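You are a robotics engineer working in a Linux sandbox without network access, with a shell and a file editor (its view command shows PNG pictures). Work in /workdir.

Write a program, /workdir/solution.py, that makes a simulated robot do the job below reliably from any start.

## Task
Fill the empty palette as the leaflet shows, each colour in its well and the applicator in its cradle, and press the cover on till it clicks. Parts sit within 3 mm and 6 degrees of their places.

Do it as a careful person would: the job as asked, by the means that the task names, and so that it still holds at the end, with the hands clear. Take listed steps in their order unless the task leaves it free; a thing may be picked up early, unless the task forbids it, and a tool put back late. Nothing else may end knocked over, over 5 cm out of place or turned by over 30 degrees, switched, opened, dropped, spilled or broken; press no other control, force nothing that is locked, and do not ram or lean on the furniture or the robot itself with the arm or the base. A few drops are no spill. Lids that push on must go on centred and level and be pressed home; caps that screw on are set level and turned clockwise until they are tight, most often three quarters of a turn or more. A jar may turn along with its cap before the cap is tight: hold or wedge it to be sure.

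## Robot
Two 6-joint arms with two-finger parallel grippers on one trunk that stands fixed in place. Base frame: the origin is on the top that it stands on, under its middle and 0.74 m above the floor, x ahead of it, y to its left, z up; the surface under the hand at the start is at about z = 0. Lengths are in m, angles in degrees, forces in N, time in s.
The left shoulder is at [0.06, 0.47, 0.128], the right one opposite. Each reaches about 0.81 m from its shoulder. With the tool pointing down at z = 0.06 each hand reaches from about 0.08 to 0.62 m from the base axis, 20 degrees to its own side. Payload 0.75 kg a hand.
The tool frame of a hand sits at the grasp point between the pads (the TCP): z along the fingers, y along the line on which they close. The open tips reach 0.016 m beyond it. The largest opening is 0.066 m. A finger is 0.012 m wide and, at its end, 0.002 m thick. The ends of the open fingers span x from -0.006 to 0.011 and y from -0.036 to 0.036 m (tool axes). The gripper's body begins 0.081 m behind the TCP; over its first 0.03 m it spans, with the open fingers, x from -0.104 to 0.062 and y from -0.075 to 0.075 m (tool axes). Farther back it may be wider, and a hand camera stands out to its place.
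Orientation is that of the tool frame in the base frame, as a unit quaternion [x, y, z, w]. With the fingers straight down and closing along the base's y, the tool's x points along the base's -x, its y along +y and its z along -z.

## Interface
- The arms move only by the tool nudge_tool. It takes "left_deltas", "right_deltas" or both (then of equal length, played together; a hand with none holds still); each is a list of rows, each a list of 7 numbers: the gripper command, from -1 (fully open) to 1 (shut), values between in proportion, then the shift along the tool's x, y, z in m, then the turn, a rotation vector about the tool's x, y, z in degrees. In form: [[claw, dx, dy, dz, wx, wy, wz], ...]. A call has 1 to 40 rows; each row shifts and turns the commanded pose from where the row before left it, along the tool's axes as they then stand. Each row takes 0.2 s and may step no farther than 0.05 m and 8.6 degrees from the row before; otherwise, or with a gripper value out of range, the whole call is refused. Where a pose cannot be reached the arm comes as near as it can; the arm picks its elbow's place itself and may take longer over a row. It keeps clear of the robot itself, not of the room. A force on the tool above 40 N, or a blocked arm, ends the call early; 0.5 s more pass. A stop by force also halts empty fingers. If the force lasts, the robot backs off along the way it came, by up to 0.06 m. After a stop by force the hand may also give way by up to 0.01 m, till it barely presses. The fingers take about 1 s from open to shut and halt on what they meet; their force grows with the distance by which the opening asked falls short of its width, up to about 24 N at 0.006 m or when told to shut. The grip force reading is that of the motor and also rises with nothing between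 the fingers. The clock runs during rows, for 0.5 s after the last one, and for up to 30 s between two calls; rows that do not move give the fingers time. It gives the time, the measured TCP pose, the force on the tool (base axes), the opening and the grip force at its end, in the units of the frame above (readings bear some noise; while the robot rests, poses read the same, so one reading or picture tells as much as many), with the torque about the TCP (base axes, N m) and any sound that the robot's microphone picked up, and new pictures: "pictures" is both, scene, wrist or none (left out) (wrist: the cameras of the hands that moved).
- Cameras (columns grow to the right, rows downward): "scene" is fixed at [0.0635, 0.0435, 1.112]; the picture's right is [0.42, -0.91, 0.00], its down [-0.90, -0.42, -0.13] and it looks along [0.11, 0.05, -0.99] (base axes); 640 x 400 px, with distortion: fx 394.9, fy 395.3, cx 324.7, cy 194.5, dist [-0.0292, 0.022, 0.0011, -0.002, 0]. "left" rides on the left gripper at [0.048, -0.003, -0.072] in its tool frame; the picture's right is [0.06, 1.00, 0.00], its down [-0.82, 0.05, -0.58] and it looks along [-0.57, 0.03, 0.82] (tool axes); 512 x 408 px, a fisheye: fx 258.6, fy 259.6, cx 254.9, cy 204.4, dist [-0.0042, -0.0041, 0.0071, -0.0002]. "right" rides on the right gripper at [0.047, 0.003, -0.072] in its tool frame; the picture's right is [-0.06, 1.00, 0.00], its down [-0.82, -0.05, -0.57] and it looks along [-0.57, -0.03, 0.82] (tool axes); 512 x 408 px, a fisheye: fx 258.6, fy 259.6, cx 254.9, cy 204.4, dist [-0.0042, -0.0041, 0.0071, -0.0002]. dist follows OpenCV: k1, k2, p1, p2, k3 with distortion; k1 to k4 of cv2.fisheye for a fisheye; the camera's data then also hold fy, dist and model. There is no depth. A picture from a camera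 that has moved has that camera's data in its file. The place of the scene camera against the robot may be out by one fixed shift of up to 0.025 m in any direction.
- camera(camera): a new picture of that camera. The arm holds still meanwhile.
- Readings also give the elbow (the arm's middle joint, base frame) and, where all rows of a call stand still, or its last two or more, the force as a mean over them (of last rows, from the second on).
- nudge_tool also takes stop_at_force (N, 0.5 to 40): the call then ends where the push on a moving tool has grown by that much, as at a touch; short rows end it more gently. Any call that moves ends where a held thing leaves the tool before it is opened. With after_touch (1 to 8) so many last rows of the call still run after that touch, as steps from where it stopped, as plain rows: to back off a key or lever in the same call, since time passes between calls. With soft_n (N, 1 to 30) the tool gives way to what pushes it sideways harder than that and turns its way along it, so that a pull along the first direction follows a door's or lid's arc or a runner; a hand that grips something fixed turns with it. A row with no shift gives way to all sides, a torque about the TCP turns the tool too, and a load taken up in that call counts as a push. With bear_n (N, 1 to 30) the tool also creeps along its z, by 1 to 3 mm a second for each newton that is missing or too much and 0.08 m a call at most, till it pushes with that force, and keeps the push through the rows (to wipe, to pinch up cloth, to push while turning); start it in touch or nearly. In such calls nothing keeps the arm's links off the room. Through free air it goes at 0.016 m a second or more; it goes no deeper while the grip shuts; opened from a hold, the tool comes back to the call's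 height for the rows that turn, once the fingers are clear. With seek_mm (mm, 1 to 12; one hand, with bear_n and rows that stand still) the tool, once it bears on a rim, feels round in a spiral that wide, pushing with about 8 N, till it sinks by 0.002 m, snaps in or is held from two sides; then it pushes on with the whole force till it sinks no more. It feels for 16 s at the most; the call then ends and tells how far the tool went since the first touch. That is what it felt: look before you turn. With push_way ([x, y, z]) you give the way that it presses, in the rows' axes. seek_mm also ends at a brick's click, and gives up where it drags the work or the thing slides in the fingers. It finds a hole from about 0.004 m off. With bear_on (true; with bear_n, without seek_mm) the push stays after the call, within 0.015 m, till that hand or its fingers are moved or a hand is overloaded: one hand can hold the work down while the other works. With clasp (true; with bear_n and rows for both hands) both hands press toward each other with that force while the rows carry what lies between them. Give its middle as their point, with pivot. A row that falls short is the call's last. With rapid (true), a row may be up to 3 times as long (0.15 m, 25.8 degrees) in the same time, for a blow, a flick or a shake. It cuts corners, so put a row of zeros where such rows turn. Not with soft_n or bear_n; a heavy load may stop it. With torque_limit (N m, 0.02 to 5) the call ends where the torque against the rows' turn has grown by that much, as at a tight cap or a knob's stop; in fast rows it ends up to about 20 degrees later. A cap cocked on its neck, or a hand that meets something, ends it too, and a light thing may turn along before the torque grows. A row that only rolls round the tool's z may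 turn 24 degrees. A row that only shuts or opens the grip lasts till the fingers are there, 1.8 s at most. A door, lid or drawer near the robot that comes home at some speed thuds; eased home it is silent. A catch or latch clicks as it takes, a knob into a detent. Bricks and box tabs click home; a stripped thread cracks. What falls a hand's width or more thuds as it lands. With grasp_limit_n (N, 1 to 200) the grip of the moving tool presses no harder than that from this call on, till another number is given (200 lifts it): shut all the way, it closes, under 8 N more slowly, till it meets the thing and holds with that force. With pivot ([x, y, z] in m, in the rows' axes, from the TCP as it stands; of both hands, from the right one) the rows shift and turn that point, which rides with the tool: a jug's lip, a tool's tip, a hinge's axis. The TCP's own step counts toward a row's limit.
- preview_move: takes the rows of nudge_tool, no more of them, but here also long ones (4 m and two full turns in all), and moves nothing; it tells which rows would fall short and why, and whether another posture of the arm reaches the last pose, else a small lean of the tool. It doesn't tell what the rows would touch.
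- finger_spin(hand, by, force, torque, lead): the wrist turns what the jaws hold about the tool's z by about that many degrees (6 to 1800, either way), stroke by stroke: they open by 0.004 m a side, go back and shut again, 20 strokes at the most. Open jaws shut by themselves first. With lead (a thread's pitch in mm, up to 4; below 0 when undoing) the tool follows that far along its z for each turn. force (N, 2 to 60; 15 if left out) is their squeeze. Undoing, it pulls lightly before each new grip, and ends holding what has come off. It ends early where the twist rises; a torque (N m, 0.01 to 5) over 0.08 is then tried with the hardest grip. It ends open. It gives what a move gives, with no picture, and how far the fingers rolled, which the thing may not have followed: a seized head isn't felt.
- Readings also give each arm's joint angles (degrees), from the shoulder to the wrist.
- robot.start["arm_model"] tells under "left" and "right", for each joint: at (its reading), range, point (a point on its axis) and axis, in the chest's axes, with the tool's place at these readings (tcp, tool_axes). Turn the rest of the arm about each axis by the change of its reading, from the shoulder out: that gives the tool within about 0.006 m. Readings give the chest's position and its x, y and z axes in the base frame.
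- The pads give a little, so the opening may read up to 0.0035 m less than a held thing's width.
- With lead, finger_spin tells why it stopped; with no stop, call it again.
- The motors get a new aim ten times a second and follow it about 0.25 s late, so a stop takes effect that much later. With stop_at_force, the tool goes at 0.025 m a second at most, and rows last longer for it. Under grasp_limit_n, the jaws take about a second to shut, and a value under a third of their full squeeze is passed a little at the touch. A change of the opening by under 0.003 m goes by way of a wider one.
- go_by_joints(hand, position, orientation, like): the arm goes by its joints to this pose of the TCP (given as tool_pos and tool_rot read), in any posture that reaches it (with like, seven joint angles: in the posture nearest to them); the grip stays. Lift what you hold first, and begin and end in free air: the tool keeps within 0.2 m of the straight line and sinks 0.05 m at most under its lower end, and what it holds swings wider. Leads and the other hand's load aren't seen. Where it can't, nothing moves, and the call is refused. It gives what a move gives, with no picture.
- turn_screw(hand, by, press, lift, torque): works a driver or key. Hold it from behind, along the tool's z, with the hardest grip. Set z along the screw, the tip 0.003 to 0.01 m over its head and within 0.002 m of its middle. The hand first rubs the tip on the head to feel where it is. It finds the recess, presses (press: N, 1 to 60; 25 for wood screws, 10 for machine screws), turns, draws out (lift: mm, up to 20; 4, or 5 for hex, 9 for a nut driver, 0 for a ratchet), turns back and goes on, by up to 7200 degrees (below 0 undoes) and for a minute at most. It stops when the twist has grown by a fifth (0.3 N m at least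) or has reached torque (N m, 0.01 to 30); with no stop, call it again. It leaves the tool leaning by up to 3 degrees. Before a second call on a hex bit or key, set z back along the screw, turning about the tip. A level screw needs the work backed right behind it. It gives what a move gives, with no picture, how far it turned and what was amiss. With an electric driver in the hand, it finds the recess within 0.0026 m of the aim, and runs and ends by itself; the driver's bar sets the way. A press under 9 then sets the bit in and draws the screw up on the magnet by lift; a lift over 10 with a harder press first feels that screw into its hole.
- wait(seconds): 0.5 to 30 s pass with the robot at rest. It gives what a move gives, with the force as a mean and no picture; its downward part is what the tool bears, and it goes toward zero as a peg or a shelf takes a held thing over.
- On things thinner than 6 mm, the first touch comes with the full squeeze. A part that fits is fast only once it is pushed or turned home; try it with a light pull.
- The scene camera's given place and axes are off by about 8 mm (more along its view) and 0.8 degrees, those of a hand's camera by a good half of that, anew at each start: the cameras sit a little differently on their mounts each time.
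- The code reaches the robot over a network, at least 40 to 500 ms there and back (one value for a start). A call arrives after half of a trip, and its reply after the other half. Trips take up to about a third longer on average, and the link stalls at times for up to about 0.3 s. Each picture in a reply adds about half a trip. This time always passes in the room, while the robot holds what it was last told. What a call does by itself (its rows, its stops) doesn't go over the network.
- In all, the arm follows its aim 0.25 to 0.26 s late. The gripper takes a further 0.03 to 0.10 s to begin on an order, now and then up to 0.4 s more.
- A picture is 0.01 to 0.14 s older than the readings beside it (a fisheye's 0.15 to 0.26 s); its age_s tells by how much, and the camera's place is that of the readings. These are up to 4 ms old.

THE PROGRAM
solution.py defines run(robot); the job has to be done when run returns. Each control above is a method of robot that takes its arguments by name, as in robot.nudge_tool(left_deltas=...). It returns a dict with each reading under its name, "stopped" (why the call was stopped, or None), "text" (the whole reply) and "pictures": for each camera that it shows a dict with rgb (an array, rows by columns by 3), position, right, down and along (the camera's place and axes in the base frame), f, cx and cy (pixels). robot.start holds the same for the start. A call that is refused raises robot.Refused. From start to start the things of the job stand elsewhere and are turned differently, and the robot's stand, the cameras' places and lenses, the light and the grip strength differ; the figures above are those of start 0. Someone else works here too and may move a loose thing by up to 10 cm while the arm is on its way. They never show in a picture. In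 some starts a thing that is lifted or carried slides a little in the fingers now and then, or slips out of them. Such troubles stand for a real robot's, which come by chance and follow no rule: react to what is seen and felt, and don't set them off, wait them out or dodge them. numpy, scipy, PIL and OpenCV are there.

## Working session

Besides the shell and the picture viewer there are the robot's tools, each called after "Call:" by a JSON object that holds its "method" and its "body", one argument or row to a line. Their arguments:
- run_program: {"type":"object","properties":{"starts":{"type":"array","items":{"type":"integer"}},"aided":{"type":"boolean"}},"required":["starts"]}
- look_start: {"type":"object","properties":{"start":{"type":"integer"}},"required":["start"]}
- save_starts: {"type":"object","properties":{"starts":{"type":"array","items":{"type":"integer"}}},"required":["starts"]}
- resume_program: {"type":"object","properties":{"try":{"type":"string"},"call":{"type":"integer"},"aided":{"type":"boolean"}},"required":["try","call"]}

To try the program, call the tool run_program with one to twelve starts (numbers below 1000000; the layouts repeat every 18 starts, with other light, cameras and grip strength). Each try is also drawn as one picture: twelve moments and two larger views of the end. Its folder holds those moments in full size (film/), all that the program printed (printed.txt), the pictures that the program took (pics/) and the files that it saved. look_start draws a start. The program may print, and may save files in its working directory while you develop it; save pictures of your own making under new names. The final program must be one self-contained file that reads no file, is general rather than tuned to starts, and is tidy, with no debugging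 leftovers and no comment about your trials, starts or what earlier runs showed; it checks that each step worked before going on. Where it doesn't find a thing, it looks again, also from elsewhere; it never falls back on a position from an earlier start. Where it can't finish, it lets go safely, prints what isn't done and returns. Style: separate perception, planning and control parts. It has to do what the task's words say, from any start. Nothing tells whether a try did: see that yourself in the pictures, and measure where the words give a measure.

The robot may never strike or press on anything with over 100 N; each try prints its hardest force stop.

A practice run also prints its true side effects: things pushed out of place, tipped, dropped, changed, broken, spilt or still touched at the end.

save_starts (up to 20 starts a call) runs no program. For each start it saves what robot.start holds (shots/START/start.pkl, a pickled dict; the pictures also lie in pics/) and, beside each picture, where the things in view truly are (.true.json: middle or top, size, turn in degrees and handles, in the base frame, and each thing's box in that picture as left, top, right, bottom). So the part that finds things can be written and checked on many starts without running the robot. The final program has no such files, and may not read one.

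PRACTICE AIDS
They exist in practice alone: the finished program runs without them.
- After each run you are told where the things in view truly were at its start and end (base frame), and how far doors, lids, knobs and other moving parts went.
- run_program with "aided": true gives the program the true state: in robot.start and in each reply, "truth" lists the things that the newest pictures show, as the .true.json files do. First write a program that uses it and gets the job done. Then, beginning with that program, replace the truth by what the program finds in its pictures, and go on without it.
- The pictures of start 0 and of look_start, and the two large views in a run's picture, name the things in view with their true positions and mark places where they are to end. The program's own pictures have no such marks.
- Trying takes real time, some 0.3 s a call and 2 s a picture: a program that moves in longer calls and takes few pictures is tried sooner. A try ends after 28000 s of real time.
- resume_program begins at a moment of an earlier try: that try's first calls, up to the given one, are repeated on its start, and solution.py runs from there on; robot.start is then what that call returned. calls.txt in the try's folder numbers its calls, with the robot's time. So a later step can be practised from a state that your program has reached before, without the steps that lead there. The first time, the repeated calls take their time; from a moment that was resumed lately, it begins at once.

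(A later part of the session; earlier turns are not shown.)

```bash
cd /workdir && ls && wc -l src/*.py && cat src/a_head.py
```

```text
D.pkl
Ts.pkl
Ts2.pkl
build.py
cov.py
cov2.py
dev.py
e1.py
e2.py
explib.py
g1.py
g2.py
g3.py
g4.py
g5.py
g6.py
g7.py
geo.py
h1.py
h10.py
h11.py
h12.py
h2.py
h3.py
h4.py
h5.py
h6.py
h7.py
h8.py
h9.py
mont.py
pics
plot.py
runs
shots
solution.py
src
start0
t1.py
t2.py
t3.py
t4.py
trk.py
trk2.py
truth.py
v
vl.py
x1.py
x2.py
x3.py
x_log.py
  186 src/a_head.py
  137 src/b_see.py
  244 src/b_sf.py
   68 src/b_t.py
   80 src/b_u.py
  159 src/b_v.py
  111 src/c_model.py
  132 src/e_control.py
 1117 total
"""Fill an eyeshadow palette as its leaflet shows, add the applicator and press the cover on.

The arms are soft and their readings are off by centimetres, so every grasp and every placing is
steered by the hand cameras. The palette doubles as the target on which the arms are calibrated.

Parts: geometry, the kit's dimensions, perception, planning, control, the job.
Lengths are in metres; angles are in radians unless a name or comment says degrees.
"""
from dataclasses import dataclass, field
from itertools import product

import cv2
import numpy as np
from scipy.optimize import linear_sum_assignment
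from scipy.spatial.transform import Rotation

# ----------------------------------------------------------------------------------------------
# Geometry
# ----------------------------------------------------------------------------------------------

UP = np.array([0.0, 0.0, 1.0])
inv = np.linalg.inv
norm = np.linalg.norm


def rigid(rotation=None, position=(0, 0, 0)):
    pose = np.eye(4)
    if rotation is not None:
        left, _, right = np.linalg.svd(rotation)
        pose[:3, :3] = left @ right
    pose[:3, 3] = position
    return pose


def twist(vector):
    """The pose with shift vector[:3] and rotation vector vector[3:]."""
    pose = np.eye(4)
    pose[:3, :3] = cv2.Rodrigues(np.array(vector[3:6], float))[0]
    pose[:3, 3] = vector[:3]
    return pose


def untwist(pose):
    return np.r_[pose[:3, 3], Rotation.from_matrix(pose[:3, :3]).as_rotvec()]


def flat(x, y, yaw, z=0.0):
    """The pose of a thing that lies level."""
    return twist([x, y, z, 0, 0, yaw])


def shifted(pose, shift):
    return twist([*shift, 0, 0, 0]) @ pose


def carry(pose, points):
    return np.asarray(points, float) @ pose[:3, :3].T + pose[:3, 3]


def gap(goal, pose):
    """Shift and rotation vector, in base axes, that lead from pose to goal."""
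    turn = Rotation.from_matrix(goal[:3, :3] @ pose[:3, :3].T).as_rotvec()
    return np.r_[goal[:3, 3] - pose[:3, 3], turn]


def heading(vector):
    return np.arctan2(vector[1], vector[0])


def wrap(angle, period=2 * np.pi):
    return (angle + period / 2) % period - period / 2


def unit(vectors):
    return vectors / (norm(vectors, axis=-1, keepdims=True) + 1e-12)


def ring(count):
    angles = np.arange(count) * 2 * np.pi / count
    return np.c_[np.cos(angles), np.sin(angles), np.zeros(count)]


def along(start, end, shares):
    return np.asarray(start, float) + np.outer(shares, np.subtract(end, start))


def at_height(eye, point, z):
    """Where the line of sight from eye through point meets the height z."""
    return eye + (point - eye) * (z - eye[2]) / (point[2] - eye[2])


def rectangle(half, spacing=0.003):
    """Points along the outline of a level rectangle around the origin."""
    corners = np.array([[1, 1, 0], [-1, 1, 0], [-1, -1, 0], [1, -1, 0]]) * [*half, 0]
    return np.vstack([along(a, b, np.linspace(0, 1, int(norm(b - a) / spacing) + 1, endpoint=False))
                      for a, b in zip(corners, np.roll(corners, -1, 0))])


def beyond(pose, half, points):
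    """How far points lie outside the rectangle around pose, seen from above; below zero inside."""
    outside = np.abs(carry(inv(pose), points)[..., :2]) - half
    return norm(np.maximum(outside, 0), axis=-1) + np.minimum(outside.max(-1), 0)


def jacobian(function, x, step=1e-6):
    value = function(x)
    return value, np.stack([(function(x + step * e) - value) / step for e in np.eye(len(x))], 1)


def robust_fit(residuals, spread, scales):
    """Gauss-Newton from zero with Cauchy weights, one step for each of the scales.

    spread is the prior deviation of each parameter. Gives the parameters, the residuals and
    the information matrix.
    """
    prior = np.diag(1.0 / np.square(spread))
    x = np.zeros(len(spread))
    for scale in scales:
        error, slope = jacobian(residuals, x)
        weighted = slope / (1 + (error / scale) ** 2)[:, None] / scale ** 2
        information = slope.T @ weighted + prior
        x = x - np.linalg.solve(information, weighted.T @ error + prior @ x)
    return x, residuals(x), information


# ----------------------------------------------------------------------------------------------
# Dimensions of the kit and of the hand
# ----------------------------------------------------------------------------------------------

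PAN_RADIUS, PAN_HEIGHT, POWDER_RADIUS = 0.015, 0.013, 0.0137
TRAY_FLOOR, TRAY_RIM, RIM_WIDTH = 0.004, 0.010, 0.005
PAN_TRAY_HALF, COVER_TRAY_HALF = np.array([0.125, 0.125]), np.array([0.120, 0.125])

# The looks of the shades: warmth and greenness against the palette's deck, lightness against
# the table around, and sheen.
SHADES = {
    "cream": (0.05, 0.03, 0.26, 0.04), "yellow": (1.50, 0.65, -0.25, 0.06),
    "orange": (1.45, 0.22, -0.40, 0.06), "red": (1.11, -0.74, -0.71, 0.06),
    "pink": (0.11, -0.32, 0.11, 0.05), "purple": (-0.41, -0.79, -0.46, 0.05),
    "blue": (-1.35, -0.13, -0.52, 0.05), "teal": (-1.41, 0.63, -0.46, 0.06),
    "green": (0.14, 0.77, -0.62, 0.05), "brown": (0.55, -0.06, -0.78, 0.05),
    "grey": (-0.15, -0.02, -0.09, 0.04), "black": (-0.09, -0.02, -1.23, 0.06),
    "white": (-0.13, -0.02, 0.29, 0.03), "gold": (1.58, 0.58, -0.61, 0.20)}
DECK_TINT = (0.17, 0.013)

# The palette's frame: origin under its middle, x along the rows, the cradle towards -y.
# The wells are numbered in reading order, which is also the order of the leaflet's steps.
DECK_Z, FLOOR_Z = 0.011, 0.007
WELL_RADIUS, INLAY_RADIUS = 0.0154, 0.0138
SEATED_TOP = FLOOR_Z + PAN_HEIGHT
LATTICE = np.array([[(column - 1.5) * 0.046, 0.0103 + (1 - row) * 0.042, 0.0]
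                    for row in range(-1, 4) for column in range(-1, 5)])
WELLS = LATTICE.reshape(5, 6, 3)[1:4, 1:5].reshape(12, 3)
BETWEEN_WELLS = (WELLS[[0, 1, 2, 4, 5, 6]] + WELLS[[5, 6, 7, 9, 10, 11]]) / 2
PALETTE_HALF = np.array([0.100, 0.082])
CRADLE = np.array([0.0, -0.0645, 0.0])

APPLICATOR_RADIUS, HANDLE_LENGTH, APPLICATOR_LENGTH = 0.0045, 0.078, 0.130

# The cover's frame: origin in the middle of its lower edge, x along its length.
COVER_WALL, COVER_HEIGHT = 0.003, 0.019
KNOB_RADIUS, KNOB_TOP = 0.010, 0.040

# The leaflet leans back by LEAFLET_LEAN for each unit of height.
LEAFLET_HALF, LEAFLET_HEIGHT, LEAFLET_LEAN = 0.21, 0.265, 0.5
# Its drawing of the palette from above: where on its face, how large, and how its inks differ
# from the powders.
DRAWING_MIDDLE, DRAWING_SCALE = (0.151, 0.0685, 0.0), 0.45
PRINT_GAIN, PRINT_OFFSET = (1.5, 1.5, 1.4), (0.0, 0.01, 0.13)

# A hand's frame is the tool frame, moved along x to the middle of the fingertips.
TIP_X, TIP_Z, TIP_HALF_WIDTH = 0.0035, 0.016, 0.0054
# The edges that bound a finger as its camera sees it: hand's frame, y counted from the pad.
FINGER_EDGES = [((-0.0069, 0.0005, 0.012), (-0.0168, 0.0034, -0.013)),
                ((-0.0032, 0.0001, TIP_Z), (0.0032, 0.0, TIP_Z)),
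                ((0.0060, 0.0008, 0.0128), (0.0107, 0.0103, -0.0096))]
FINGER_OUTLINE = [(0.0054, 0, TIP_Z), (-0.0054, 0, TIP_Z), (-0.040, 0.003, -0.070),
                  (-0.030, 0.080, -0.080), (0.018, 0.080, -0.040), (0.016, 0.028, -0.026),
                  (0.013, 0.015, -0.021)]
FULL_OPENING = 0.066


# The robot's own posts on the table (x, y, radius, height), and the walls to its sides.
POSTS = [(0.0, 0.0, 0.030, 2.0), (0.0, 0.0, 0.050, 0.04),
         *[(0.06, y, *size) for y in (0.47, -0.47) for size in ((0.070, 0.20), (0.108, 0.02))]]
WALL_Y = 0.555
```

```bash
cd /workdir && cat src/b_see.py src/b_sf.py
```

```text
# ----------------------------------------------------------------------------------------------
# Perception: pictures and edges
# ----------------------------------------------------------------------------------------------

def sample(image, pixels):
    grid = np.asarray(pixels, np.float32)
    shape = grid.shape[:-1]
    if grid.size == 0:
        return np.zeros(shape + image.shape[2:], image.dtype)
    grid = grid.reshape(-1, shape[-1] if shape else 1, 2)
    values = cv2.remap(image, grid[..., 0], grid[..., 1], cv2.INTER_LINEAR)
    return values.reshape(shape + image.shape[2:])


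class Picture:
    """A hand camera's picture, the camera's pose and a mask of what the hand leaves in view."""

    def __init__(self, shot, pose, cast=DECK_TINT):
        self.cast = cast
        self.rgb = cv2.GaussianBlur(shot["rgb"].astype(np.float32), (0, 0), 0.5)
        self.grey = self.rgb.mean(2)
        self.pose = pose
        self.focal = np.array([shot["f"], shot["fy"]], float)
        self.middle = np.array([shot["cx"], shot["cy"]], float)
        self.lens = np.r_[np.asarray(shot["dist"], float)[3::-1], 1.0]
        self.clear = np.zeros(self.grey.shape, np.float32)
        cv2.circle(self.clear, tuple(self.middle.astype(int).tolist()), int(1.06 * shot["f"]), 1.0, -1)
        self.clear[:3] = self.clear[-3:] = self.clear[:, :3] = self.clear[:, -3:] = 0

    @property
    def eye(self):
        return self.pose[:3, 3]

    def pixels(self, points):
        local = (np.asarray(points, float) - self.eye) @ self.pose[:3, :3]
        radius = norm(local[..., :2], axis=-1, keepdims=True) + 1e-12
        angle = np.minimum(np.arctan2(radius, local[..., 2:]), 1.9)
        bent = angle * np.polyval(self.lens, angle ** 2)
        return self.middle + self.focal * local[..., :2] * bent / radius

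    def rays(self, pixels):
        plane = (np.asarray(pixels, float) - self.middle) / self.focal
        bent = norm(plane, axis=-1, keepdims=True) + 1e-12
        angle = bent
        for _ in range(4):
            angle = bent / np.polyval(self.lens, angle ** 2)
        return np.concatenate([plane / bent * np.sin(angle), np.cos(angle)], -1) @ self.pose[:3, :3].T

    def shows(self, pixels):
        return sample(self.clear, pixels) > 0.99

    def colours(self, points):
        """Colours at these points, NaN where they are out of view."""
        pixels = self.pixels(points)
        return np.where(self.shows(pixels)[..., None], sample(self.rgb, pixels), np.nan)

    def hide(self, points, margin=4, convex=True):
        outline = np.round(self.pixels(points)).astype(np.int32)
        outline = cv2.convexHull(outline) if convex else outline
        cv2.fillPoly(self.clear, [outline], 0.0)
        cv2.polylines(self.clear, [outline], True, 0.0, 2 * margin)

    def hide_fingers(self, tool, opening):
        corners = np.array(FINGER_OUTLINE) + [0, opening / 2, 0]
        outline = np.vstack([along(a, b, np.arange(8) / 8)
                             for a, b in zip(corners, np.roll(corners, -1, 0))])
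        for side in (1, -1):
            self.hide(carry(tool, outline * [1, side, 1]), convex=False)

    def chart(self, frame, half, step):
        """The x-y plane of frame seen square on: colours, where they are valid, and the points."""
        x, y = np.meshgrid(*(np.arange(-h, h + step / 2, step) for h in half))
        points = carry(frame, np.stack([x, y, 0 * x], -1))
        pixels = self.pixels(points)
        return sample(self.rgb, pixels), self.shows(pixels), points


def meet_plane(frame, eye, rays, z):
    """Where rays from eye meet the planes at height z of frame, as x and y in that frame."""
    origin = (eye - frame[:3, 3]) @ frame[:3, :3]
    ways = rays @ frame[:3, :3]
    return origin[:2] + ways[:, :2] * ((z - origin[2]) / ways[:, 2])[:, None]


def first_edges(picture, starts, ends, signal=None, share=0.3, floor=3.0):
    """The first marked edge on each line from starts to ends (pixels), and which lines have one.

    With a signal image an edge is a rise of it; without, any change of colour.
    """
    count = int(np.clip(2 * norm(ends - starts, axis=1).max(), 8, 160))
    step = (ends - starts) / count
    path = starts[:, None] + np.arange(count + 1)[None, :, None] * step[:, None]
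    half = 0.6 * unit(step)[:, None]
    if signal is None:
        change = norm(sample(picture.rgb, path + half) - sample(picture.rgb, path - half), axis=2) / 1.7
    else:
        change = sample(signal, path + half) - sample(signal, path - half)
    change = change * np.logical_and.accumulate(picture.shows(path), axis=1)
    before, here, after = change[:, :-2], change[:, 1:-1], change[:, 2:]
    least = np.maximum(share * change.max(1, keepdims=True), floor)
    peaks = (here >= before) & (here > after) & (here > least) & (after != 0)
    line, index = np.arange(len(starts)), peaks.argmax(1)
    a, b, c = before[line, index], here[line, index], after[line, index]
    place = index + 1 + np.clip(0.5 * (a - c) / np.minimum(a - 2 * b + c, -1e-6), -0.5, 0.5)
    return starts + place[:, None] * step, peaks.any(1)


def locate_camera_on_hand(shots, opening, nominal):
    """The camera's pose in the tool frame, from the outline of the fingers in its pictures."""
    picture = Picture({**shots[0], "rgb": np.max([s["rgb"] for s in shots], 0)}, nominal)
    shares = np.linspace(0, 1, 14)
    edges = [(along(a, b, shares) + [0, opening / 2, 0]) * [1, side, 1]
             for side in (1, -1) for a, b in FINGER_EDGES]
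    inner = np.repeat([[0.002, side * (opening / 2 + 0.005), 0.0] for side in (1, -1)], 3 * len(shares), 0)
    points = np.vstack(edges)
    tangents = np.vstack([np.gradient(picture.pixels(edge), axis=0) for edge in edges])
    normals = unit(tangents[:, ::-1] * [1, -1])
    normals *= np.sign(np.sum((picture.pixels(points) - picture.pixels(inner)) * normals, 1))[:, None]

    shifts = np.array(list(product(np.arange(-0.018, 0.0181, 0.0015), repeat=3)))
    pixels = picture.pixels(points[None] - shifts[:, None])
    shade = np.log(picture.grey + 10)
    contrast = sample(shade, pixels + 3 * normals) - sample(shade, pixels - 3 * normals)
    picture.pose = shifted(nominal, shifts[np.minimum(contrast, 0.8).sum(1).argmax()])

    for reach in (5, 3):
        start, pixels = picture.pose, picture.pixels(points)
        found, valid = first_edges(picture, pixels - reach * normals, pixels + reach * normals,
                                   picture.grey, share=0.8)

        def misfit(x):
            picture.pose = start @ twist(x)
            return np.sum((picture.pixels(points) - found) * normals, 1)[valid]

        _, error, _ = robust_fit(misfit, [0.01] * 3 + [0.002] * 3, (2, 1, 0.5, 0.5))
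    return picture.pose if np.sum(np.abs(error) < 1) > 0.6 * len(points) else None

# ----------------------------------------------------------------------------------------------
# Perception: pans and their shades
# ----------------------------------------------------------------------------------------------

def tint(colours):
    """Warmth (red against blue), greenness and lightness of colours, as logarithms."""
    red, green, blue = np.moveaxis(np.log(np.asarray(colours) + 12.0), -1, 0)
    return np.stack([red - blue, green - (red + blue) / 2, (red + green + blue) / 3], -1)


def in_view(colours):
    colours = colours.reshape(-1, 3)
    return colours[~np.isnan(colours[:, 0])]


def shade_costs(look, blur=1.0):
    """How badly a look matches each of the shades; a good match costs less than about 6."""
    means = np.array(list(SHADES.values()))
    warm, green = np.abs(means[:, :2]).T
    spread = np.c_[0.045 + 0.09 * warm + 0.04 * green, 0.016 + 0.07 * green + 0.015 * warm,
                   0.09 + 0.25 * means[:, 3], 0.045 + 0 * warm]
    return np.sum(3 * np.log1p(((look - means) / (blur * spread)) ** 2 / 4), 1)


def disc_outline(picture, frame, radius, span, signal=None, count=40):
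    """Rays to the edge of the disc around frame's origin, sought within span times its radius.

    Also gives how much of that edge should be in view.
    """
    starts, rim, ends = (picture.pixels(carry(frame, ring(count) * radius * s)) for s in (span[0], 1, span[1]))
    found, valid = first_edges(picture, starts, ends, signal)
    return picture.rays(found[valid]), np.mean(picture.shows(starts) & picture.shows(rim))


def fit_disc(picture, frame, spread, spans=((0.15, 1.7), (0.6, 1.35), (0.78, 1.22))):
    """Move frame onto the powder near its origin; spread is the prior deviation of the pose.

    Also gives the share of the outline that bears the fit out.
    """
    pixel = norm(frame[:3, 3] - picture.eye) / picture.focal[0]
    for span in spans:
        rays, _ = disc_outline(picture, frame, POWDER_RADIUS, span)
        if len(rays) < 12:
            return frame, 0.0

        def misfit(x):
            met = meet_plane(frame @ twist(x), picture.eye, rays, 0.0)
            return norm(met, axis=1) - POWDER_RADIUS - x[6]

        wide = 0.15 * POWDER_RADIUS * (span[1] - span[0])
        scales = np.geomspace(wide, max(0.25 * wide, 0.4 * pixel), 4)
        x, error, _ = robust_fit(misfit, [*spread, 0.0002], scales)
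        frame = frame @ twist(x)
    return frame, np.sum(np.abs(error) < max(0.9 * pixel, 0.0005)) / 40


@dataclass(eq=False)
class Disc:
    """A pan's top or an empty well as one picture shows it."""
    centre: np.ndarray
    eye: np.ndarray
    look: np.ndarray
    support: float
    distinct: bool
    clipped: bool

    @property
    def dark(self):
        return self.look[2] < -0.6 and norm(self.look[:2]) < 0.3


def measure_disc(picture, centre):
    """The level disc of a pan's size near centre, or None."""
    frame, support = fit_disc(picture, rigid(None, centre), [0.01, 0.01, 0.002, 1e-4, 1e-4, 1e-4])
    centre = frame[:3, 3]
    inside = in_view(picture.colours(centre + np.vstack([ring(12) * r for r in (0.003, 0.006, 0.009)])))
    around = in_view(picture.colours(centre + ring(32) * 0.034 - PAN_HEIGHT * UP))
    rims = picture.colours(centre + ring(24)[:, None] * np.linspace(0.7, 1.4, 9)[:, None] * POWDER_RADIUS)
    rims = rims[~np.isnan(rims).any((1, 2))] + 25
    if support < 0.45 or len(inside) < 24 or len(around) < 8 or len(rims) < 12:
        return None
    colour = np.median(inside, 0)
    sheen = np.percentile(norm(np.log((inside + 25) / (colour + 25)), axis=1), 80)
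    contrast = np.percentile(norm(np.log(rims / rims[:, :1]), axis=2).max(1), 15)
    if contrast < 0.06 or sheen > 0.33:
        return None
    look = np.r_[tint(colour) - [*picture.cast, tint(np.median(around, 0))[2]], sheen]
    return Disc(centre, picture.eye.copy(), look, support, contrast > 0.08 + 1.7 * sheen, colour.max() > 247)


def roundness(image, valid, radius):
    """How strongly each pixel is ringed by an edge at this radius (pixels) around a plain middle."""
    shade = np.log(cv2.GaussianBlur(image, (0, 0), 0.7) + 25)
    gx, gy = (cv2.Sobel(shade, cv2.CV_32F, *order, scale=1 / 8) for order in ((1, 0), (0, 1)))
    size = valid.shape[::-1]
    valid = cv2.erode(valid.astype(np.float32), np.ones((5, 5), np.uint8))

    def fetch(values, offset):
        return cv2.warpAffine(values, np.c_[np.eye(2), -offset], size)

    rims = []
    for way in ring(16)[:, :2]:
        edge = norm(gx * np.float32(way[0]) + gy * np.float32(way[1]), axis=2) * valid
        rims.append(np.max([fetch(edge, way * radius * s) for s in (0.9, 1.0, 1.12)], 0))
    core = cv2.getStructuringElement(cv2.MORPH_ELLIPSE, (int(0.6 * radius) * 2 + 1,) * 2).astype(np.float32)
    busy = cv2.filter2D(np.sqrt(np.sum(gx ** 2 + gy ** 2, 2)), -1, core / core.sum())
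    return (np.sort(rims, 0)[2:8].mean(0) - busy) * valid


def peaks_of(score, least, apart):
    best = cv2.dilate(score, np.ones((2 * apart + 1,) * 2, np.uint8))
    rows, columns = np.nonzero((score == best) & (score > least))
    order = np.argsort(-score[rows, columns])[:60]
    return list(zip(rows[order], columns[order]))


def find_discs(picture):
    """All pans and wells that the picture shows well."""
    step, reach = 0.0015, 1.5 * picture.eye[2]
    image, valid, points = picture.chart(flat(*picture.eye[:2], 0, 0.015), (reach, reach), step)
    valid &= norm(points[..., :2] - picture.eye[:2], axis=2) < reach
    discs = []
    for place in peaks_of(roundness(image, valid, POWDER_RADIUS / step), 0.012, 8):
        disc = measure_disc(picture, points[place])
        if disc and disc.distinct and all(norm(disc.centre - other.centre) > 0.02 for other in discs):
            discs.append(disc)
    return discs


# ----------------------------------------------------------------------------------------------
# Perception: the palette
# ----------------------------------------------------------------------------------------------

def site_outlines(picture, palette, sites, filled, span):
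    """Rays to the outlines of the wells or pans at these sites, each ray's site, and the shares in view."""
    tops = sites + np.where(filled, SEATED_TOP, (FLOOR_Z + DECK_Z) / 2)[:, None] * UP
    outlines = [disc_outline(picture, palette @ rigid(None, top), POWDER_RADIUS, span,
                             None if full else picture.grey) for top, full in zip(tops, filled)]
    rays, shares = zip(*outlines)
    return np.vstack(rays), np.repeat(np.arange(len(sites)), [len(r) for r in rays]), np.array(shares)


def site_misfit(picture, palette, rays, sites, filled, swell):
    """How far each ray passes outside its well or pan; these look larger by swell."""
    def outside(z, radius):
        return norm(meet_plane(palette, picture.eye, rays, z) - sites[:, :2], axis=1) - radius

    well = np.maximum(outside(FLOOR_Z, INLAY_RADIUS), outside(DECK_Z, WELL_RADIUS))
    return np.where(filled, outside(SEATED_TOP, POWDER_RADIUS) - swell[1], well - swell[0])


def bears_out(picture, palette, filled, swell, whole):
    """Whether the wells are seen where this pose puts them, and it is not off by a row or a column."""
    kinds = np.pad(filled.reshape(3, 4), 1, "edge").ravel()
    rays, owner, shares = site_outlines(picture, palette, LATTICE, kinds, (0.65, 1.25))
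    error = site_misfit(picture, palette, rays, LATTICE[owner], kinds[owner], swell)
    limit = max(0.0011, 0.9 * norm(palette[:3, 3] - picture.eye) / picture.focal[0])
    support = np.bincount(owner, np.abs(error) < limit, len(LATTICE)) / 40
    votes = ((shares > 0.6) * np.where(support > 0.5 * shares, 1, -1)).reshape(5, 6)
    seen, missed = votes[1:4, 1:5] > 0, votes[1:4, 1:5] < 0
    if seen.sum() < 3 or missed.sum() > 0.26 * seen.sum():
        return False
    if whole and not (seen.any(0).all() and seen.any(1).all() and seen.sum() > 7):
        return False
    return all(votes[row:row + 3, column:column + 4].sum() <= seen.sum() - missed.sum()
               for row, column in product(range(3), repeat=2))


def fit_palette(picture, guess, filled, whole=False):
    """The palette's pose near guess from the outlines of its wells and pans, or None.

    filled tells for each well whether it holds a pan. Also gives the fit's information matrix.
    """
    pose = guess
    for span, scales in (((0.1, 1.9), (4e-3, 2e-3, 1e-3)), ((0.45, 1.4), (1e-3, 6e-4, 4e-4)),
                         ((0.65, 1.25), (4e-4, 3e-4, 3e-4))):
        rays, owner, _ = site_outlines(picture, pose, WELLS, filled, span)
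        if len(rays) < 50:
            return None
        x, _, information = robust_fit(
            lambda x: site_misfit(picture, pose @ twist(x), rays, WELLS[owner], filled[owner], x[6:]),
            [0.02] * 3 + [0.1] * 3 + [0.0003] * 2, np.repeat(scales, 2))
        pose = pose @ twist(x)
    if pose[2, 2] < np.cos(0.2) or not bears_out(picture, pose, filled, x[6:], whole):
        return None
    return pose, inv(inv(information)[:6, :6])


def lattice_poses(picture):
    """Level poses of the palette that put its wells on the discs in the picture, the best first."""
    centres = np.array([at_height(disc.eye, disc.centre, 0.013) @ [1, 1j, 0] for disc in find_discs(picture)])
    wells, found = WELLS @ [1, 1j, 0], []
    for first, second in product(centres, repeat=2):
        if not 0.039 < abs(second - first) < 0.053 or (second - first).real < 0:
            continue
        for well in wells[np.arange(12) % 4 < 3]:
            turn = (second - first) / abs(second - first)
            origin = first - well * turn
            for limit in (0.013, 0.010):
                apart = np.abs((origin + turn * wells)[:, None] - centres)
                hit = apart.min(1) < limit
                if hit.sum() < 6:
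                    break
                model, seen = wells[hit], centres[apart.argmin(1)[hit]]
                turn = np.exp(1j * np.angle(np.vdot(model - model.mean(), seen - seen.mean())))
                origin = seen.mean() - model.mean() * turn
            else:
                score = np.sum(1 - (apart.min(1)[hit] / 0.013) ** 2)
                found.append((score, flat(origin.real, origin.imag, np.angle(turn))))
    poses = []
    for _, pose in sorted(found, key=lambda entry: -entry[0]):
        if all(np.abs(gap(pose, other)).max() > 0.02 for other in poses):
            poses.append(pose)
    return poses


def deck_colours(picture, palette):
    return in_view(picture.colours(carry(palette, BETWEEN_WELLS + DECK_Z * UP)))


def cradle_likeness(picture, palette):
    """The share of the strip where the cradle would be that has the deck's colour."""
    strip = [(x, y, DECK_Z) for x in np.linspace(-0.088, 0.088, 23) for y in (-0.0645, -0.070, -0.074)]
    deck, strip = deck_colours(picture, palette), in_view(picture.colours(carry(palette, strip)))
    if len(deck) == 0 or len(strip) < 20:
        return np.nan
    change = np.abs(tint(strip) - tint(np.median(deck, 0)))
    return np.mean((change[:, 0] < 0.065) & (change[:, 2] < 0.3))


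def find_palette(picture, filled, before=None):
    """Like fit_palette, wherever the palette lies; its pose before settles a doubt about its way round."""
    for pose in lattice_poses(picture)[:4]:
        turned = pose @ flat(0, 2 * WELLS[4, 1], np.pi)
        fits = [fit for guess in (pose, turned) if (fit := fit_palette(picture, guess, filled, whole=True))]
        if len(fits) == 1 and 1 < filled.sum() < 11:
            return fits[0]
        if len(fits) == 2:
            lead = cradle_likeness(picture, fits[0][0]) - cradle_likeness(picture, fits[1][0])
            if before is not None:
                lead = np.nan_to_num(lead) + 0.5 * pose[:3, 0] @ before[:3, 0]
            return fits[int(lead < 0)] if abs(lead) > 0.25 else None
    return None
```

```bash
cd /workdir && cat src/b_t.py src/b_u.py src/b_v.py
```

```text
# ----------------------------------------------------------------------------------------------
# Perception: applicator and cover
# ----------------------------------------------------------------------------------------------

def find_handles(picture, around, reach):
    """Level poses of all that looks like the applicator's pink handle, at the height of around."""
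    step = 0.0005 + reach / 400
    image, valid, points = picture.chart(rigid(None, around), (reach, reach), step)
    if not valid.any():
        return []
    pink = cv2.GaussianBlur(picture.cast[1] - tint(image)[..., 1], (0, 0), 0.7)
    patches = cv2.morphologyEx(((pink > 0.11) & valid).astype(np.uint8), cv2.MORPH_CLOSE, np.ones((3, 3)))
    count, labels, stats, _ = cv2.connectedComponentsWithStats(patches)
    poses = []
    for label in range(1, count):
        if not 3e-4 < stats[label, cv2.CC_STAT_AREA] * step ** 2 < 1.5e-3:
            continue
        patch = labels == label
        patch &= pink > 0.5 * np.percentile(pink[patch], 70)
        middle = points[patch].mean(0)
        body = points[patch] - middle
        way, across, _ = np.linalg.svd(body, full_matrices=False)[2]
        ends = np.percentile(body @ way, [1, 99])
        whole = valid[cv2.dilate(patch.astype(np.uint8), np.ones((5, 5))) > 0].all()
        if whole and np.std(body @ across) < 0.004 and abs(np.ptp(ends) / HANDLE_LENGTH - 1) < 0.15:
            poses.append(flat(*(middle + ends.mean() * way)[:2], heading(way), around[2]))
    return poses


def slide_of_handle(picture, pose):
    """How far the applicator has slid along its length from pose, or None if its ends do not show."""
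    places = np.arange(-0.065, 0.065, 0.0004)
    colours = picture.colours(carry(pose, np.outer(places, [1, 0, 0]) + APPLICATOR_RADIUS * UP))
    pink = np.convolve(picture.cast[1] - tint(colours)[:, 1] > 0.11, np.ones(7), "same") > 3
    if not pink.any() or abs(np.ptp(places[pink]) - HANDLE_LENGTH) > 0.008:
        return None
    return places[pink][[0, -1]].mean()


def fit_cover(picture, guess, spread, reaches):
    """The cover's pose near guess from the inner outline of its gold frame, or None."""
    half = PALETTE_HALF - COVER_WALL
    outline = rectangle(half, 0.004)
    outline = outline[np.min(np.abs(outline[:, :2]) / half, 1) < 0.85]
    normals = np.sign(outline) * (np.abs(outline) > [*(half - 1e-6), 1])
    offsets = np.sum(outline * normals, 1)
    gold = 100 * tint(cv2.GaussianBlur(picture.rgb, (0, 0), 0.8))[..., 0]
    pose = guess
    for reach in reaches:
        inside = normals @ carry(inv(pose), picture.eye) < offsets
        heights = np.where(inside, 0.0, COVER_HEIGHT)
        starts, ends = (picture.pixels(carry(pose, outline + heights[:, None] * UP + way * reach * normals))
                        for way in (-1, 1))
        found, valid = first_edges(picture, starts, ends, gold, share=0.4, floor=4.0)
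        if valid.sum() < 25:
            return None
        rays = picture.rays(found[valid])

        def misfit(x):
            met = meet_plane(pose @ twist(x), picture.eye, rays, heights[valid])
            return np.sum(met * normals[valid, :2], 1) - offsets[valid]

        x, error, _ = robust_fit(misfit, spread, np.geomspace(reach / 2, max(reach / 10, 0.0006), 5))
        pose = pose @ twist(x)
    fitting = normals[valid][np.abs(error) < 0.0015]
    expected = np.sum(picture.shows(starts) & picture.shows(ends))
    return pose if len(fitting) > 0.6 * expected and np.abs(fitting[:, :2]).sum(0).min() >= 6 else None

# ----------------------------------------------------------------------------------------------
# Perception: the table as a whole, and the leaflet
# ----------------------------------------------------------------------------------------------

class TableMap:
    """The warmth of the table top, pieced together from pictures."""
    STEP, FRAME, HALF = 0.002, flat(0.34, 0, 0, 0.006), (0.40, 0.60)

    def __init__(self, pictures):
        total, weights = 0.0, 1e-3
        for picture in pictures:
            image, valid, points = picture.chart(self.FRAME, self.HALF, self.STEP)
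            weight = valid / norm(points - picture.eye, axis=2) ** 6
            total, weights = total + weight * (tint(image)[..., 0] - picture.cast[0]), weights + weight
        self.warmth = np.where(weights > 1, total / weights, np.nan).astype(np.float32)

    def match(self, half, yaws, contrast, allowed, sides=(1, 1, 1, 1)):
        """The pose of the rectangle that is most surely cooler inside than out, or None.

        sides weighs its edges at +x, -x, +y and -y; allowed tells where its middle may be.
        """
        x, y = np.meshgrid(*[np.arange(-0.62, 0.62, self.STEP)] * 2)
        grid = np.stack([x, y, 0 * x], -1)
        reach = np.round(np.array(half) / self.STEP).astype(int)
        best, best_score = None, 0.4
        for yaw in np.radians(yaws):
            points = carry(self.FRAME @ flat(0, 0, yaw), grid)
            cells = (points[..., :2] - self.FRAME[:2, 3] + self.HALF) / self.STEP
            turned = cv2.remap(self.warmth, cells.astype(np.float32), None, cv2.INTER_LINEAR, borderValue=np.nan)
            score = 0.0
            for weight, (axis, way) in zip(sides, ((1, 1), (1, -1), (0, 1), (0, -1))):
                rise = np.nan_to_num(np.roll(turned, -2 * way, axis) - np.roll(turned, 2 * way, axis))
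                size = (1, 2 * reach[1] + 1) if axis else (2 * reach[0] + 1, 1)
                edge = cv2.blur(np.tanh(rise / contrast), size)
                score = score + weight / sum(sides) * np.roll(edge, -way * reach[1 - axis], axis)
            score = score * allowed(points)
            place = np.unravel_index(score.argmax(), score.shape)
            if score[place] > best_score:
                best, best_score = flat(*points[place][:2], yaw), score[place]
        return best

    def pan_tray(self):
        return self.match(PAN_TRAY_HALF, np.arange(-45, 45, 2), 0.1, lambda p: p[..., 1] > 0)

    def cover_tray(self):
        return self.match(COVER_TRAY_HALF, np.arange(0, 180, 3), 0.2, lambda p: p[..., 1] < -0.1)

    def cover(self, palette):
        return self.match(PALETTE_HALF - 0.007, np.arange(0, 180, 3), 0.4,
                          lambda p: norm(p - palette[:3, 3], axis=2) > 0.12)

    def leaflet(self):
        """The leaflet's pose: the origin in the middle of its front edge, x pointing behind it."""
        depth = 0.012
        pose = self.match((depth, LEAFLET_HALF), np.arange(-20, 20.1, 1), 0.15,
                          lambda p: p[..., 0] > 0.45, (0, 4, 1, 1))
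        return None if pose is None else pose @ flat(-depth, 0, 0)


def read_leaflet(picture, leaflet):
    """The shade for each well, from the leaflet's drawing of the palette from above, or None."""
    step, rise = 0.0005, unit(np.array([LEAFLET_LEAN, 0, 1]))
    face = leaflet @ rigid(np.c_[[0, -1, 0], rise, np.cross([0, -1, 0], rise)])
    drawing = face @ rigid(None, DRAWING_MIDDLE)
    image, valid, points = picture.chart(drawing, (0.06, 0.05), step)
    rings = roundness(image, valid, DRAWING_SCALE * PAN_RADIUS / step)
    shifts = np.array(list(product(np.arange(-0.009, 0.009, step), repeat=2)))
    dots = DRAWING_SCALE * WELLS[:, :2] + shifts[:, None]
    scores = sample(rings, (dots + (0.06, 0.05)) / step)
    best = scores.sum(1).argmax()
    drawing = drawing @ flat(*shifts[best], 0)
    colours = picture.colours(carry(drawing, DRAWING_SCALE * (WELLS[:, None] + 0.006 * ring(8))))
    deck = in_view(picture.colours(carry(drawing, DRAWING_SCALE * BETWEEN_WELLS)))
    if np.isnan(colours).any() or np.median(scores[best]) < 0.01:
        return None
    looks = (tint(np.median(colours, 1)) - tint(np.median(deck, 0))) * PRINT_GAIN + PRINT_OFFSET
    costs = np.array([shade_costs(np.r_[look, 0.05], blur=1.5) for look in looks])
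    wells, shades = linear_sum_assignment(costs)
    return [list(SHADES)[shade] for shade in shades] if costs[wells, shades].max() < 8 else None

# ----------------------------------------------------------------------------------------------
# Perception: what is known of the things on the table
# ----------------------------------------------------------------------------------------------

class Pan:
    """A loose pan and the sightings of it."""

    def __init__(self, top, sightings):
        self.top, self.sightings, self.misses = top, sightings, 0
        self.closeness = 0.0

    @property
    def look(self):
        weights = [(0.2 if disc.clipped else 1) * disc.support / max(norm(disc.centre - disc.eye), 0.25) ** 3
                   for disc in self.sightings]
        return np.average([disc.look for disc in self.sightings], 0, weights)

    def resembles(self, disc):
        return norm((disc.look - self.look) * [1, 2, 0.6, 0]) < 0.3 + 0.15 * norm(self.look[:2])

    def add(self, disc, top):
        closeness = norm(top - disc.eye) ** -6
        self.closeness = closeness + 0.5 * self.closeness
        self.top = self.top + (top - self.top) * closeness / self.closeness
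        self.top[2] = top[2]
        self.sightings.append(disc)
        self.misses = 0


class Table:
    """Where the things lie, as the pictures so far have shown."""

    def __init__(self, calibration):
        self.calibration = calibration
        self.trays, self.pans = [], []
        self.leaflet = self.cover = self.applicator = None
        self.contents = [None] * len(WELLS)

    @property
    def palette(self):
        return self.calibration.palette

    @property
    def filled(self):
        return np.array([shade is not None for shade in self.contents])

    def take_survey(self, pictures):
        """Take in pictures that together show the whole table."""
        chart = TableMap(pictures)
        self.trays = [(pose, half) for pose, half in
                      ((chart.pan_tray(), PAN_TRAY_HALF), (chart.cover_tray(), COVER_TRAY_HALF)) if pose is not None]
        leaflet, self.cover = chart.leaflet(), chart.cover(self.palette)
        self.leaflet = self.leaflet if leaflet is None else leaflet
        if self.cover is not None:
            self.cover[2, 3] = self.floor(self.cover[:3, 3])
        self.applicator = None
        for picture in pictures:
            self.take_pans(picture)
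        sightings = [(norm(pose[:3, 3] - picture.eye), pose) for picture in pictures
                     for pose in self.applicators(picture, picture.eye, 1.3 * picture.eye[2])]
        if sightings:
            self.applicator = min(sightings, key=lambda sighting: sighting[0])[1]

    def floor(self, point):
        """The height of what a thing at this point rests on."""
        if beyond(self.palette, PALETTE_HALF, point) < 0:
            return DECK_Z
        return TRAY_FLOOR if any(beyond(pose, half, point) < 0 for pose, half in self.trays) else 0.0

    def pan_top(self, disc):
        """The middle of the top of the pan that this disc shows."""
        seated = at_height(disc.eye, disc.centre, SEATED_TOP)
        if norm(carry(self.palette, WELLS + SEATED_TOP * UP) - seated, axis=1).min() < 0.002:
            return seated
        return at_height(disc.eye, disc.centre, self.floor(disc.centre) + PAN_HEIGHT)

    def in_sight(self, eye, point):
        """Whether nothing tall stands at point or between it and eye."""
        return point[0] > -0.05 and self.room(along(point, eye, np.linspace(0, 0.7, 30)), cover=False) > 0.003

    def may_be_pan(self, disc, discs):
        if disc.dark and any(other.dark and 0 < norm(other.centre - disc.centre) < 0.068 for other in discs):
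            return False
        apart = norm(carry(self.palette, WELLS)[:, :2] - at_height(disc.eye, disc.centre, 0.015)[:2], axis=1)
        if apart.min() < 0.012 and (self.filled[apart.argmin()] or disc.dark and apart.min() < 0.008):
            return False
        return self.in_sight(disc.eye, disc.centre) and shade_costs(disc.look).min() < 11

    def take_pans(self, picture):
        """Bring the list of loose pans up to date with a picture."""
        discs = find_discs(picture)
        discs = [disc for disc in discs if self.may_be_pan(disc, discs)]
        for pan in list(self.pans):
            away = norm(pan.top - picture.eye)
            near = [disc for disc in discs
                    if norm(self.pan_top(disc) - pan.top) < 0.022 and pan.resembles(disc)]
            in_plain_view = (away < 1.5 * picture.eye[2] and self.in_sight(picture.eye, pan.top)
                             and picture.shows(picture.pixels(pan.top + 0.02 * ring(8))).all())
            disc = near[0] if near else measure_disc(picture, pan.top) if in_plain_view else None
            if near or disc and disc.support > 0.5 and pan.resembles(disc) and norm(disc.centre - pan.top) < 0.012:
                pan.add(disc, self.pan_top(disc))
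                discs = [other for other in discs if other not in near]
            elif in_plain_view:
                pan.misses += 2 if away < 0.2 else 1
                if pan.misses >= 2:
                    self.pans.remove(pan)
        for disc in discs:
            self.pans.append(Pan(self.pan_top(disc), []))
            self.pans[-1].add(disc, self.pan_top(disc))

    def pan_of(self, shade):
        """The loose pan of this shade, or None; each shade is given to one pan at the most."""
        if not self.pans:
            return None
        wanted = [name not in self.contents for name in SHADES]
        costs = np.array([shade_costs(pan.look) + 2 / len(pan.sightings) for pan in self.pans])
        costs = np.where(wanted, np.minimum(costs, 10), 10)
        for pan, index in zip(*linear_sum_assignment(costs)):
            if list(SHADES)[index] == shade and costs[pan, index] < 10:
                return self.pans[pan]
        return None

    def applicators(self, picture, around, reach):
        """Poses of what the picture shows like the applicator, resting on whatever is there."""
        poses = find_handles(picture, [*around[:2], self.floor(around) + APPLICATOR_RADIUS], reach)
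        for pose in poses:
            pose[:3, 3] = at_height(picture.eye, pose[:3, 3], self.floor(pose[:3, 3]) + APPLICATOR_RADIUS)
        return [pose for pose in poses if self.in_sight(picture.eye, pose[:3, 3])]

    def room(self, points, cover=True):
        """The least distance from these points to the tall things: leaflet, posts, walls and cover."""
        points = np.asarray(points)
        rooms = [WALL_Y - np.abs(points[:, 1])]
        for x, y, radius, height in POSTS:
            rooms.append(np.maximum(norm(points[:, :2] - (x, y), axis=1) - radius, points[:, 2] - height))
        if self.leaflet is not None:
            x, y, z = carry(inv(self.leaflet), points).T
            rooms.append(np.max([(LEAFLET_LEAN * z - x) / np.hypot(1, LEAFLET_LEAN),
                                 np.abs(y) - LEAFLET_HALF, z - LEAFLET_HEIGHT], 0))
        if cover and self.cover is not None:
            above = points[:, 2] - self.cover[2, 3]
            rooms.append(np.maximum(beyond(self.cover, PALETTE_HALF, points), above - COVER_HEIGHT))
            rooms.append(np.maximum(beyond(self.cover, (0, 0), points) - KNOB_RADIUS, above - KNOB_TOP))
        return np.min(rooms)

    def low_edges(self, but=None):
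        """Points along the upper edges of the low things, leaving out one pan or the applicator."""
        edges = [pan.top + PAN_RADIUS * ring(24) for pan in self.pans if pan is not but]
        edges += [carry(self.palette, well + SEATED_TOP * UP + PAN_RADIUS * ring(24)) for well in WELLS[self.filled]]
        edges += [carry(pose, rectangle(half - inset) + TRAY_RIM * UP)
                  for pose, half in self.trays for inset in (0, RIM_WIDTH)]
        edges.append(carry(self.palette, rectangle(PALETTE_HALF) + DECK_Z * UP))
        if self.applicator is not None and self.applicator is not but:
            edges.append(carry(self.applicator, rectangle((APPLICATOR_LENGTH / 2, APPLICATOR_RADIUS))
                               + APPLICATOR_RADIUS * UP))
        if self.cover is not None:
            edges.append(carry(self.cover, rectangle(PALETTE_HALF) + COVER_HEIGHT * UP))
        return np.vstack(edges)
```

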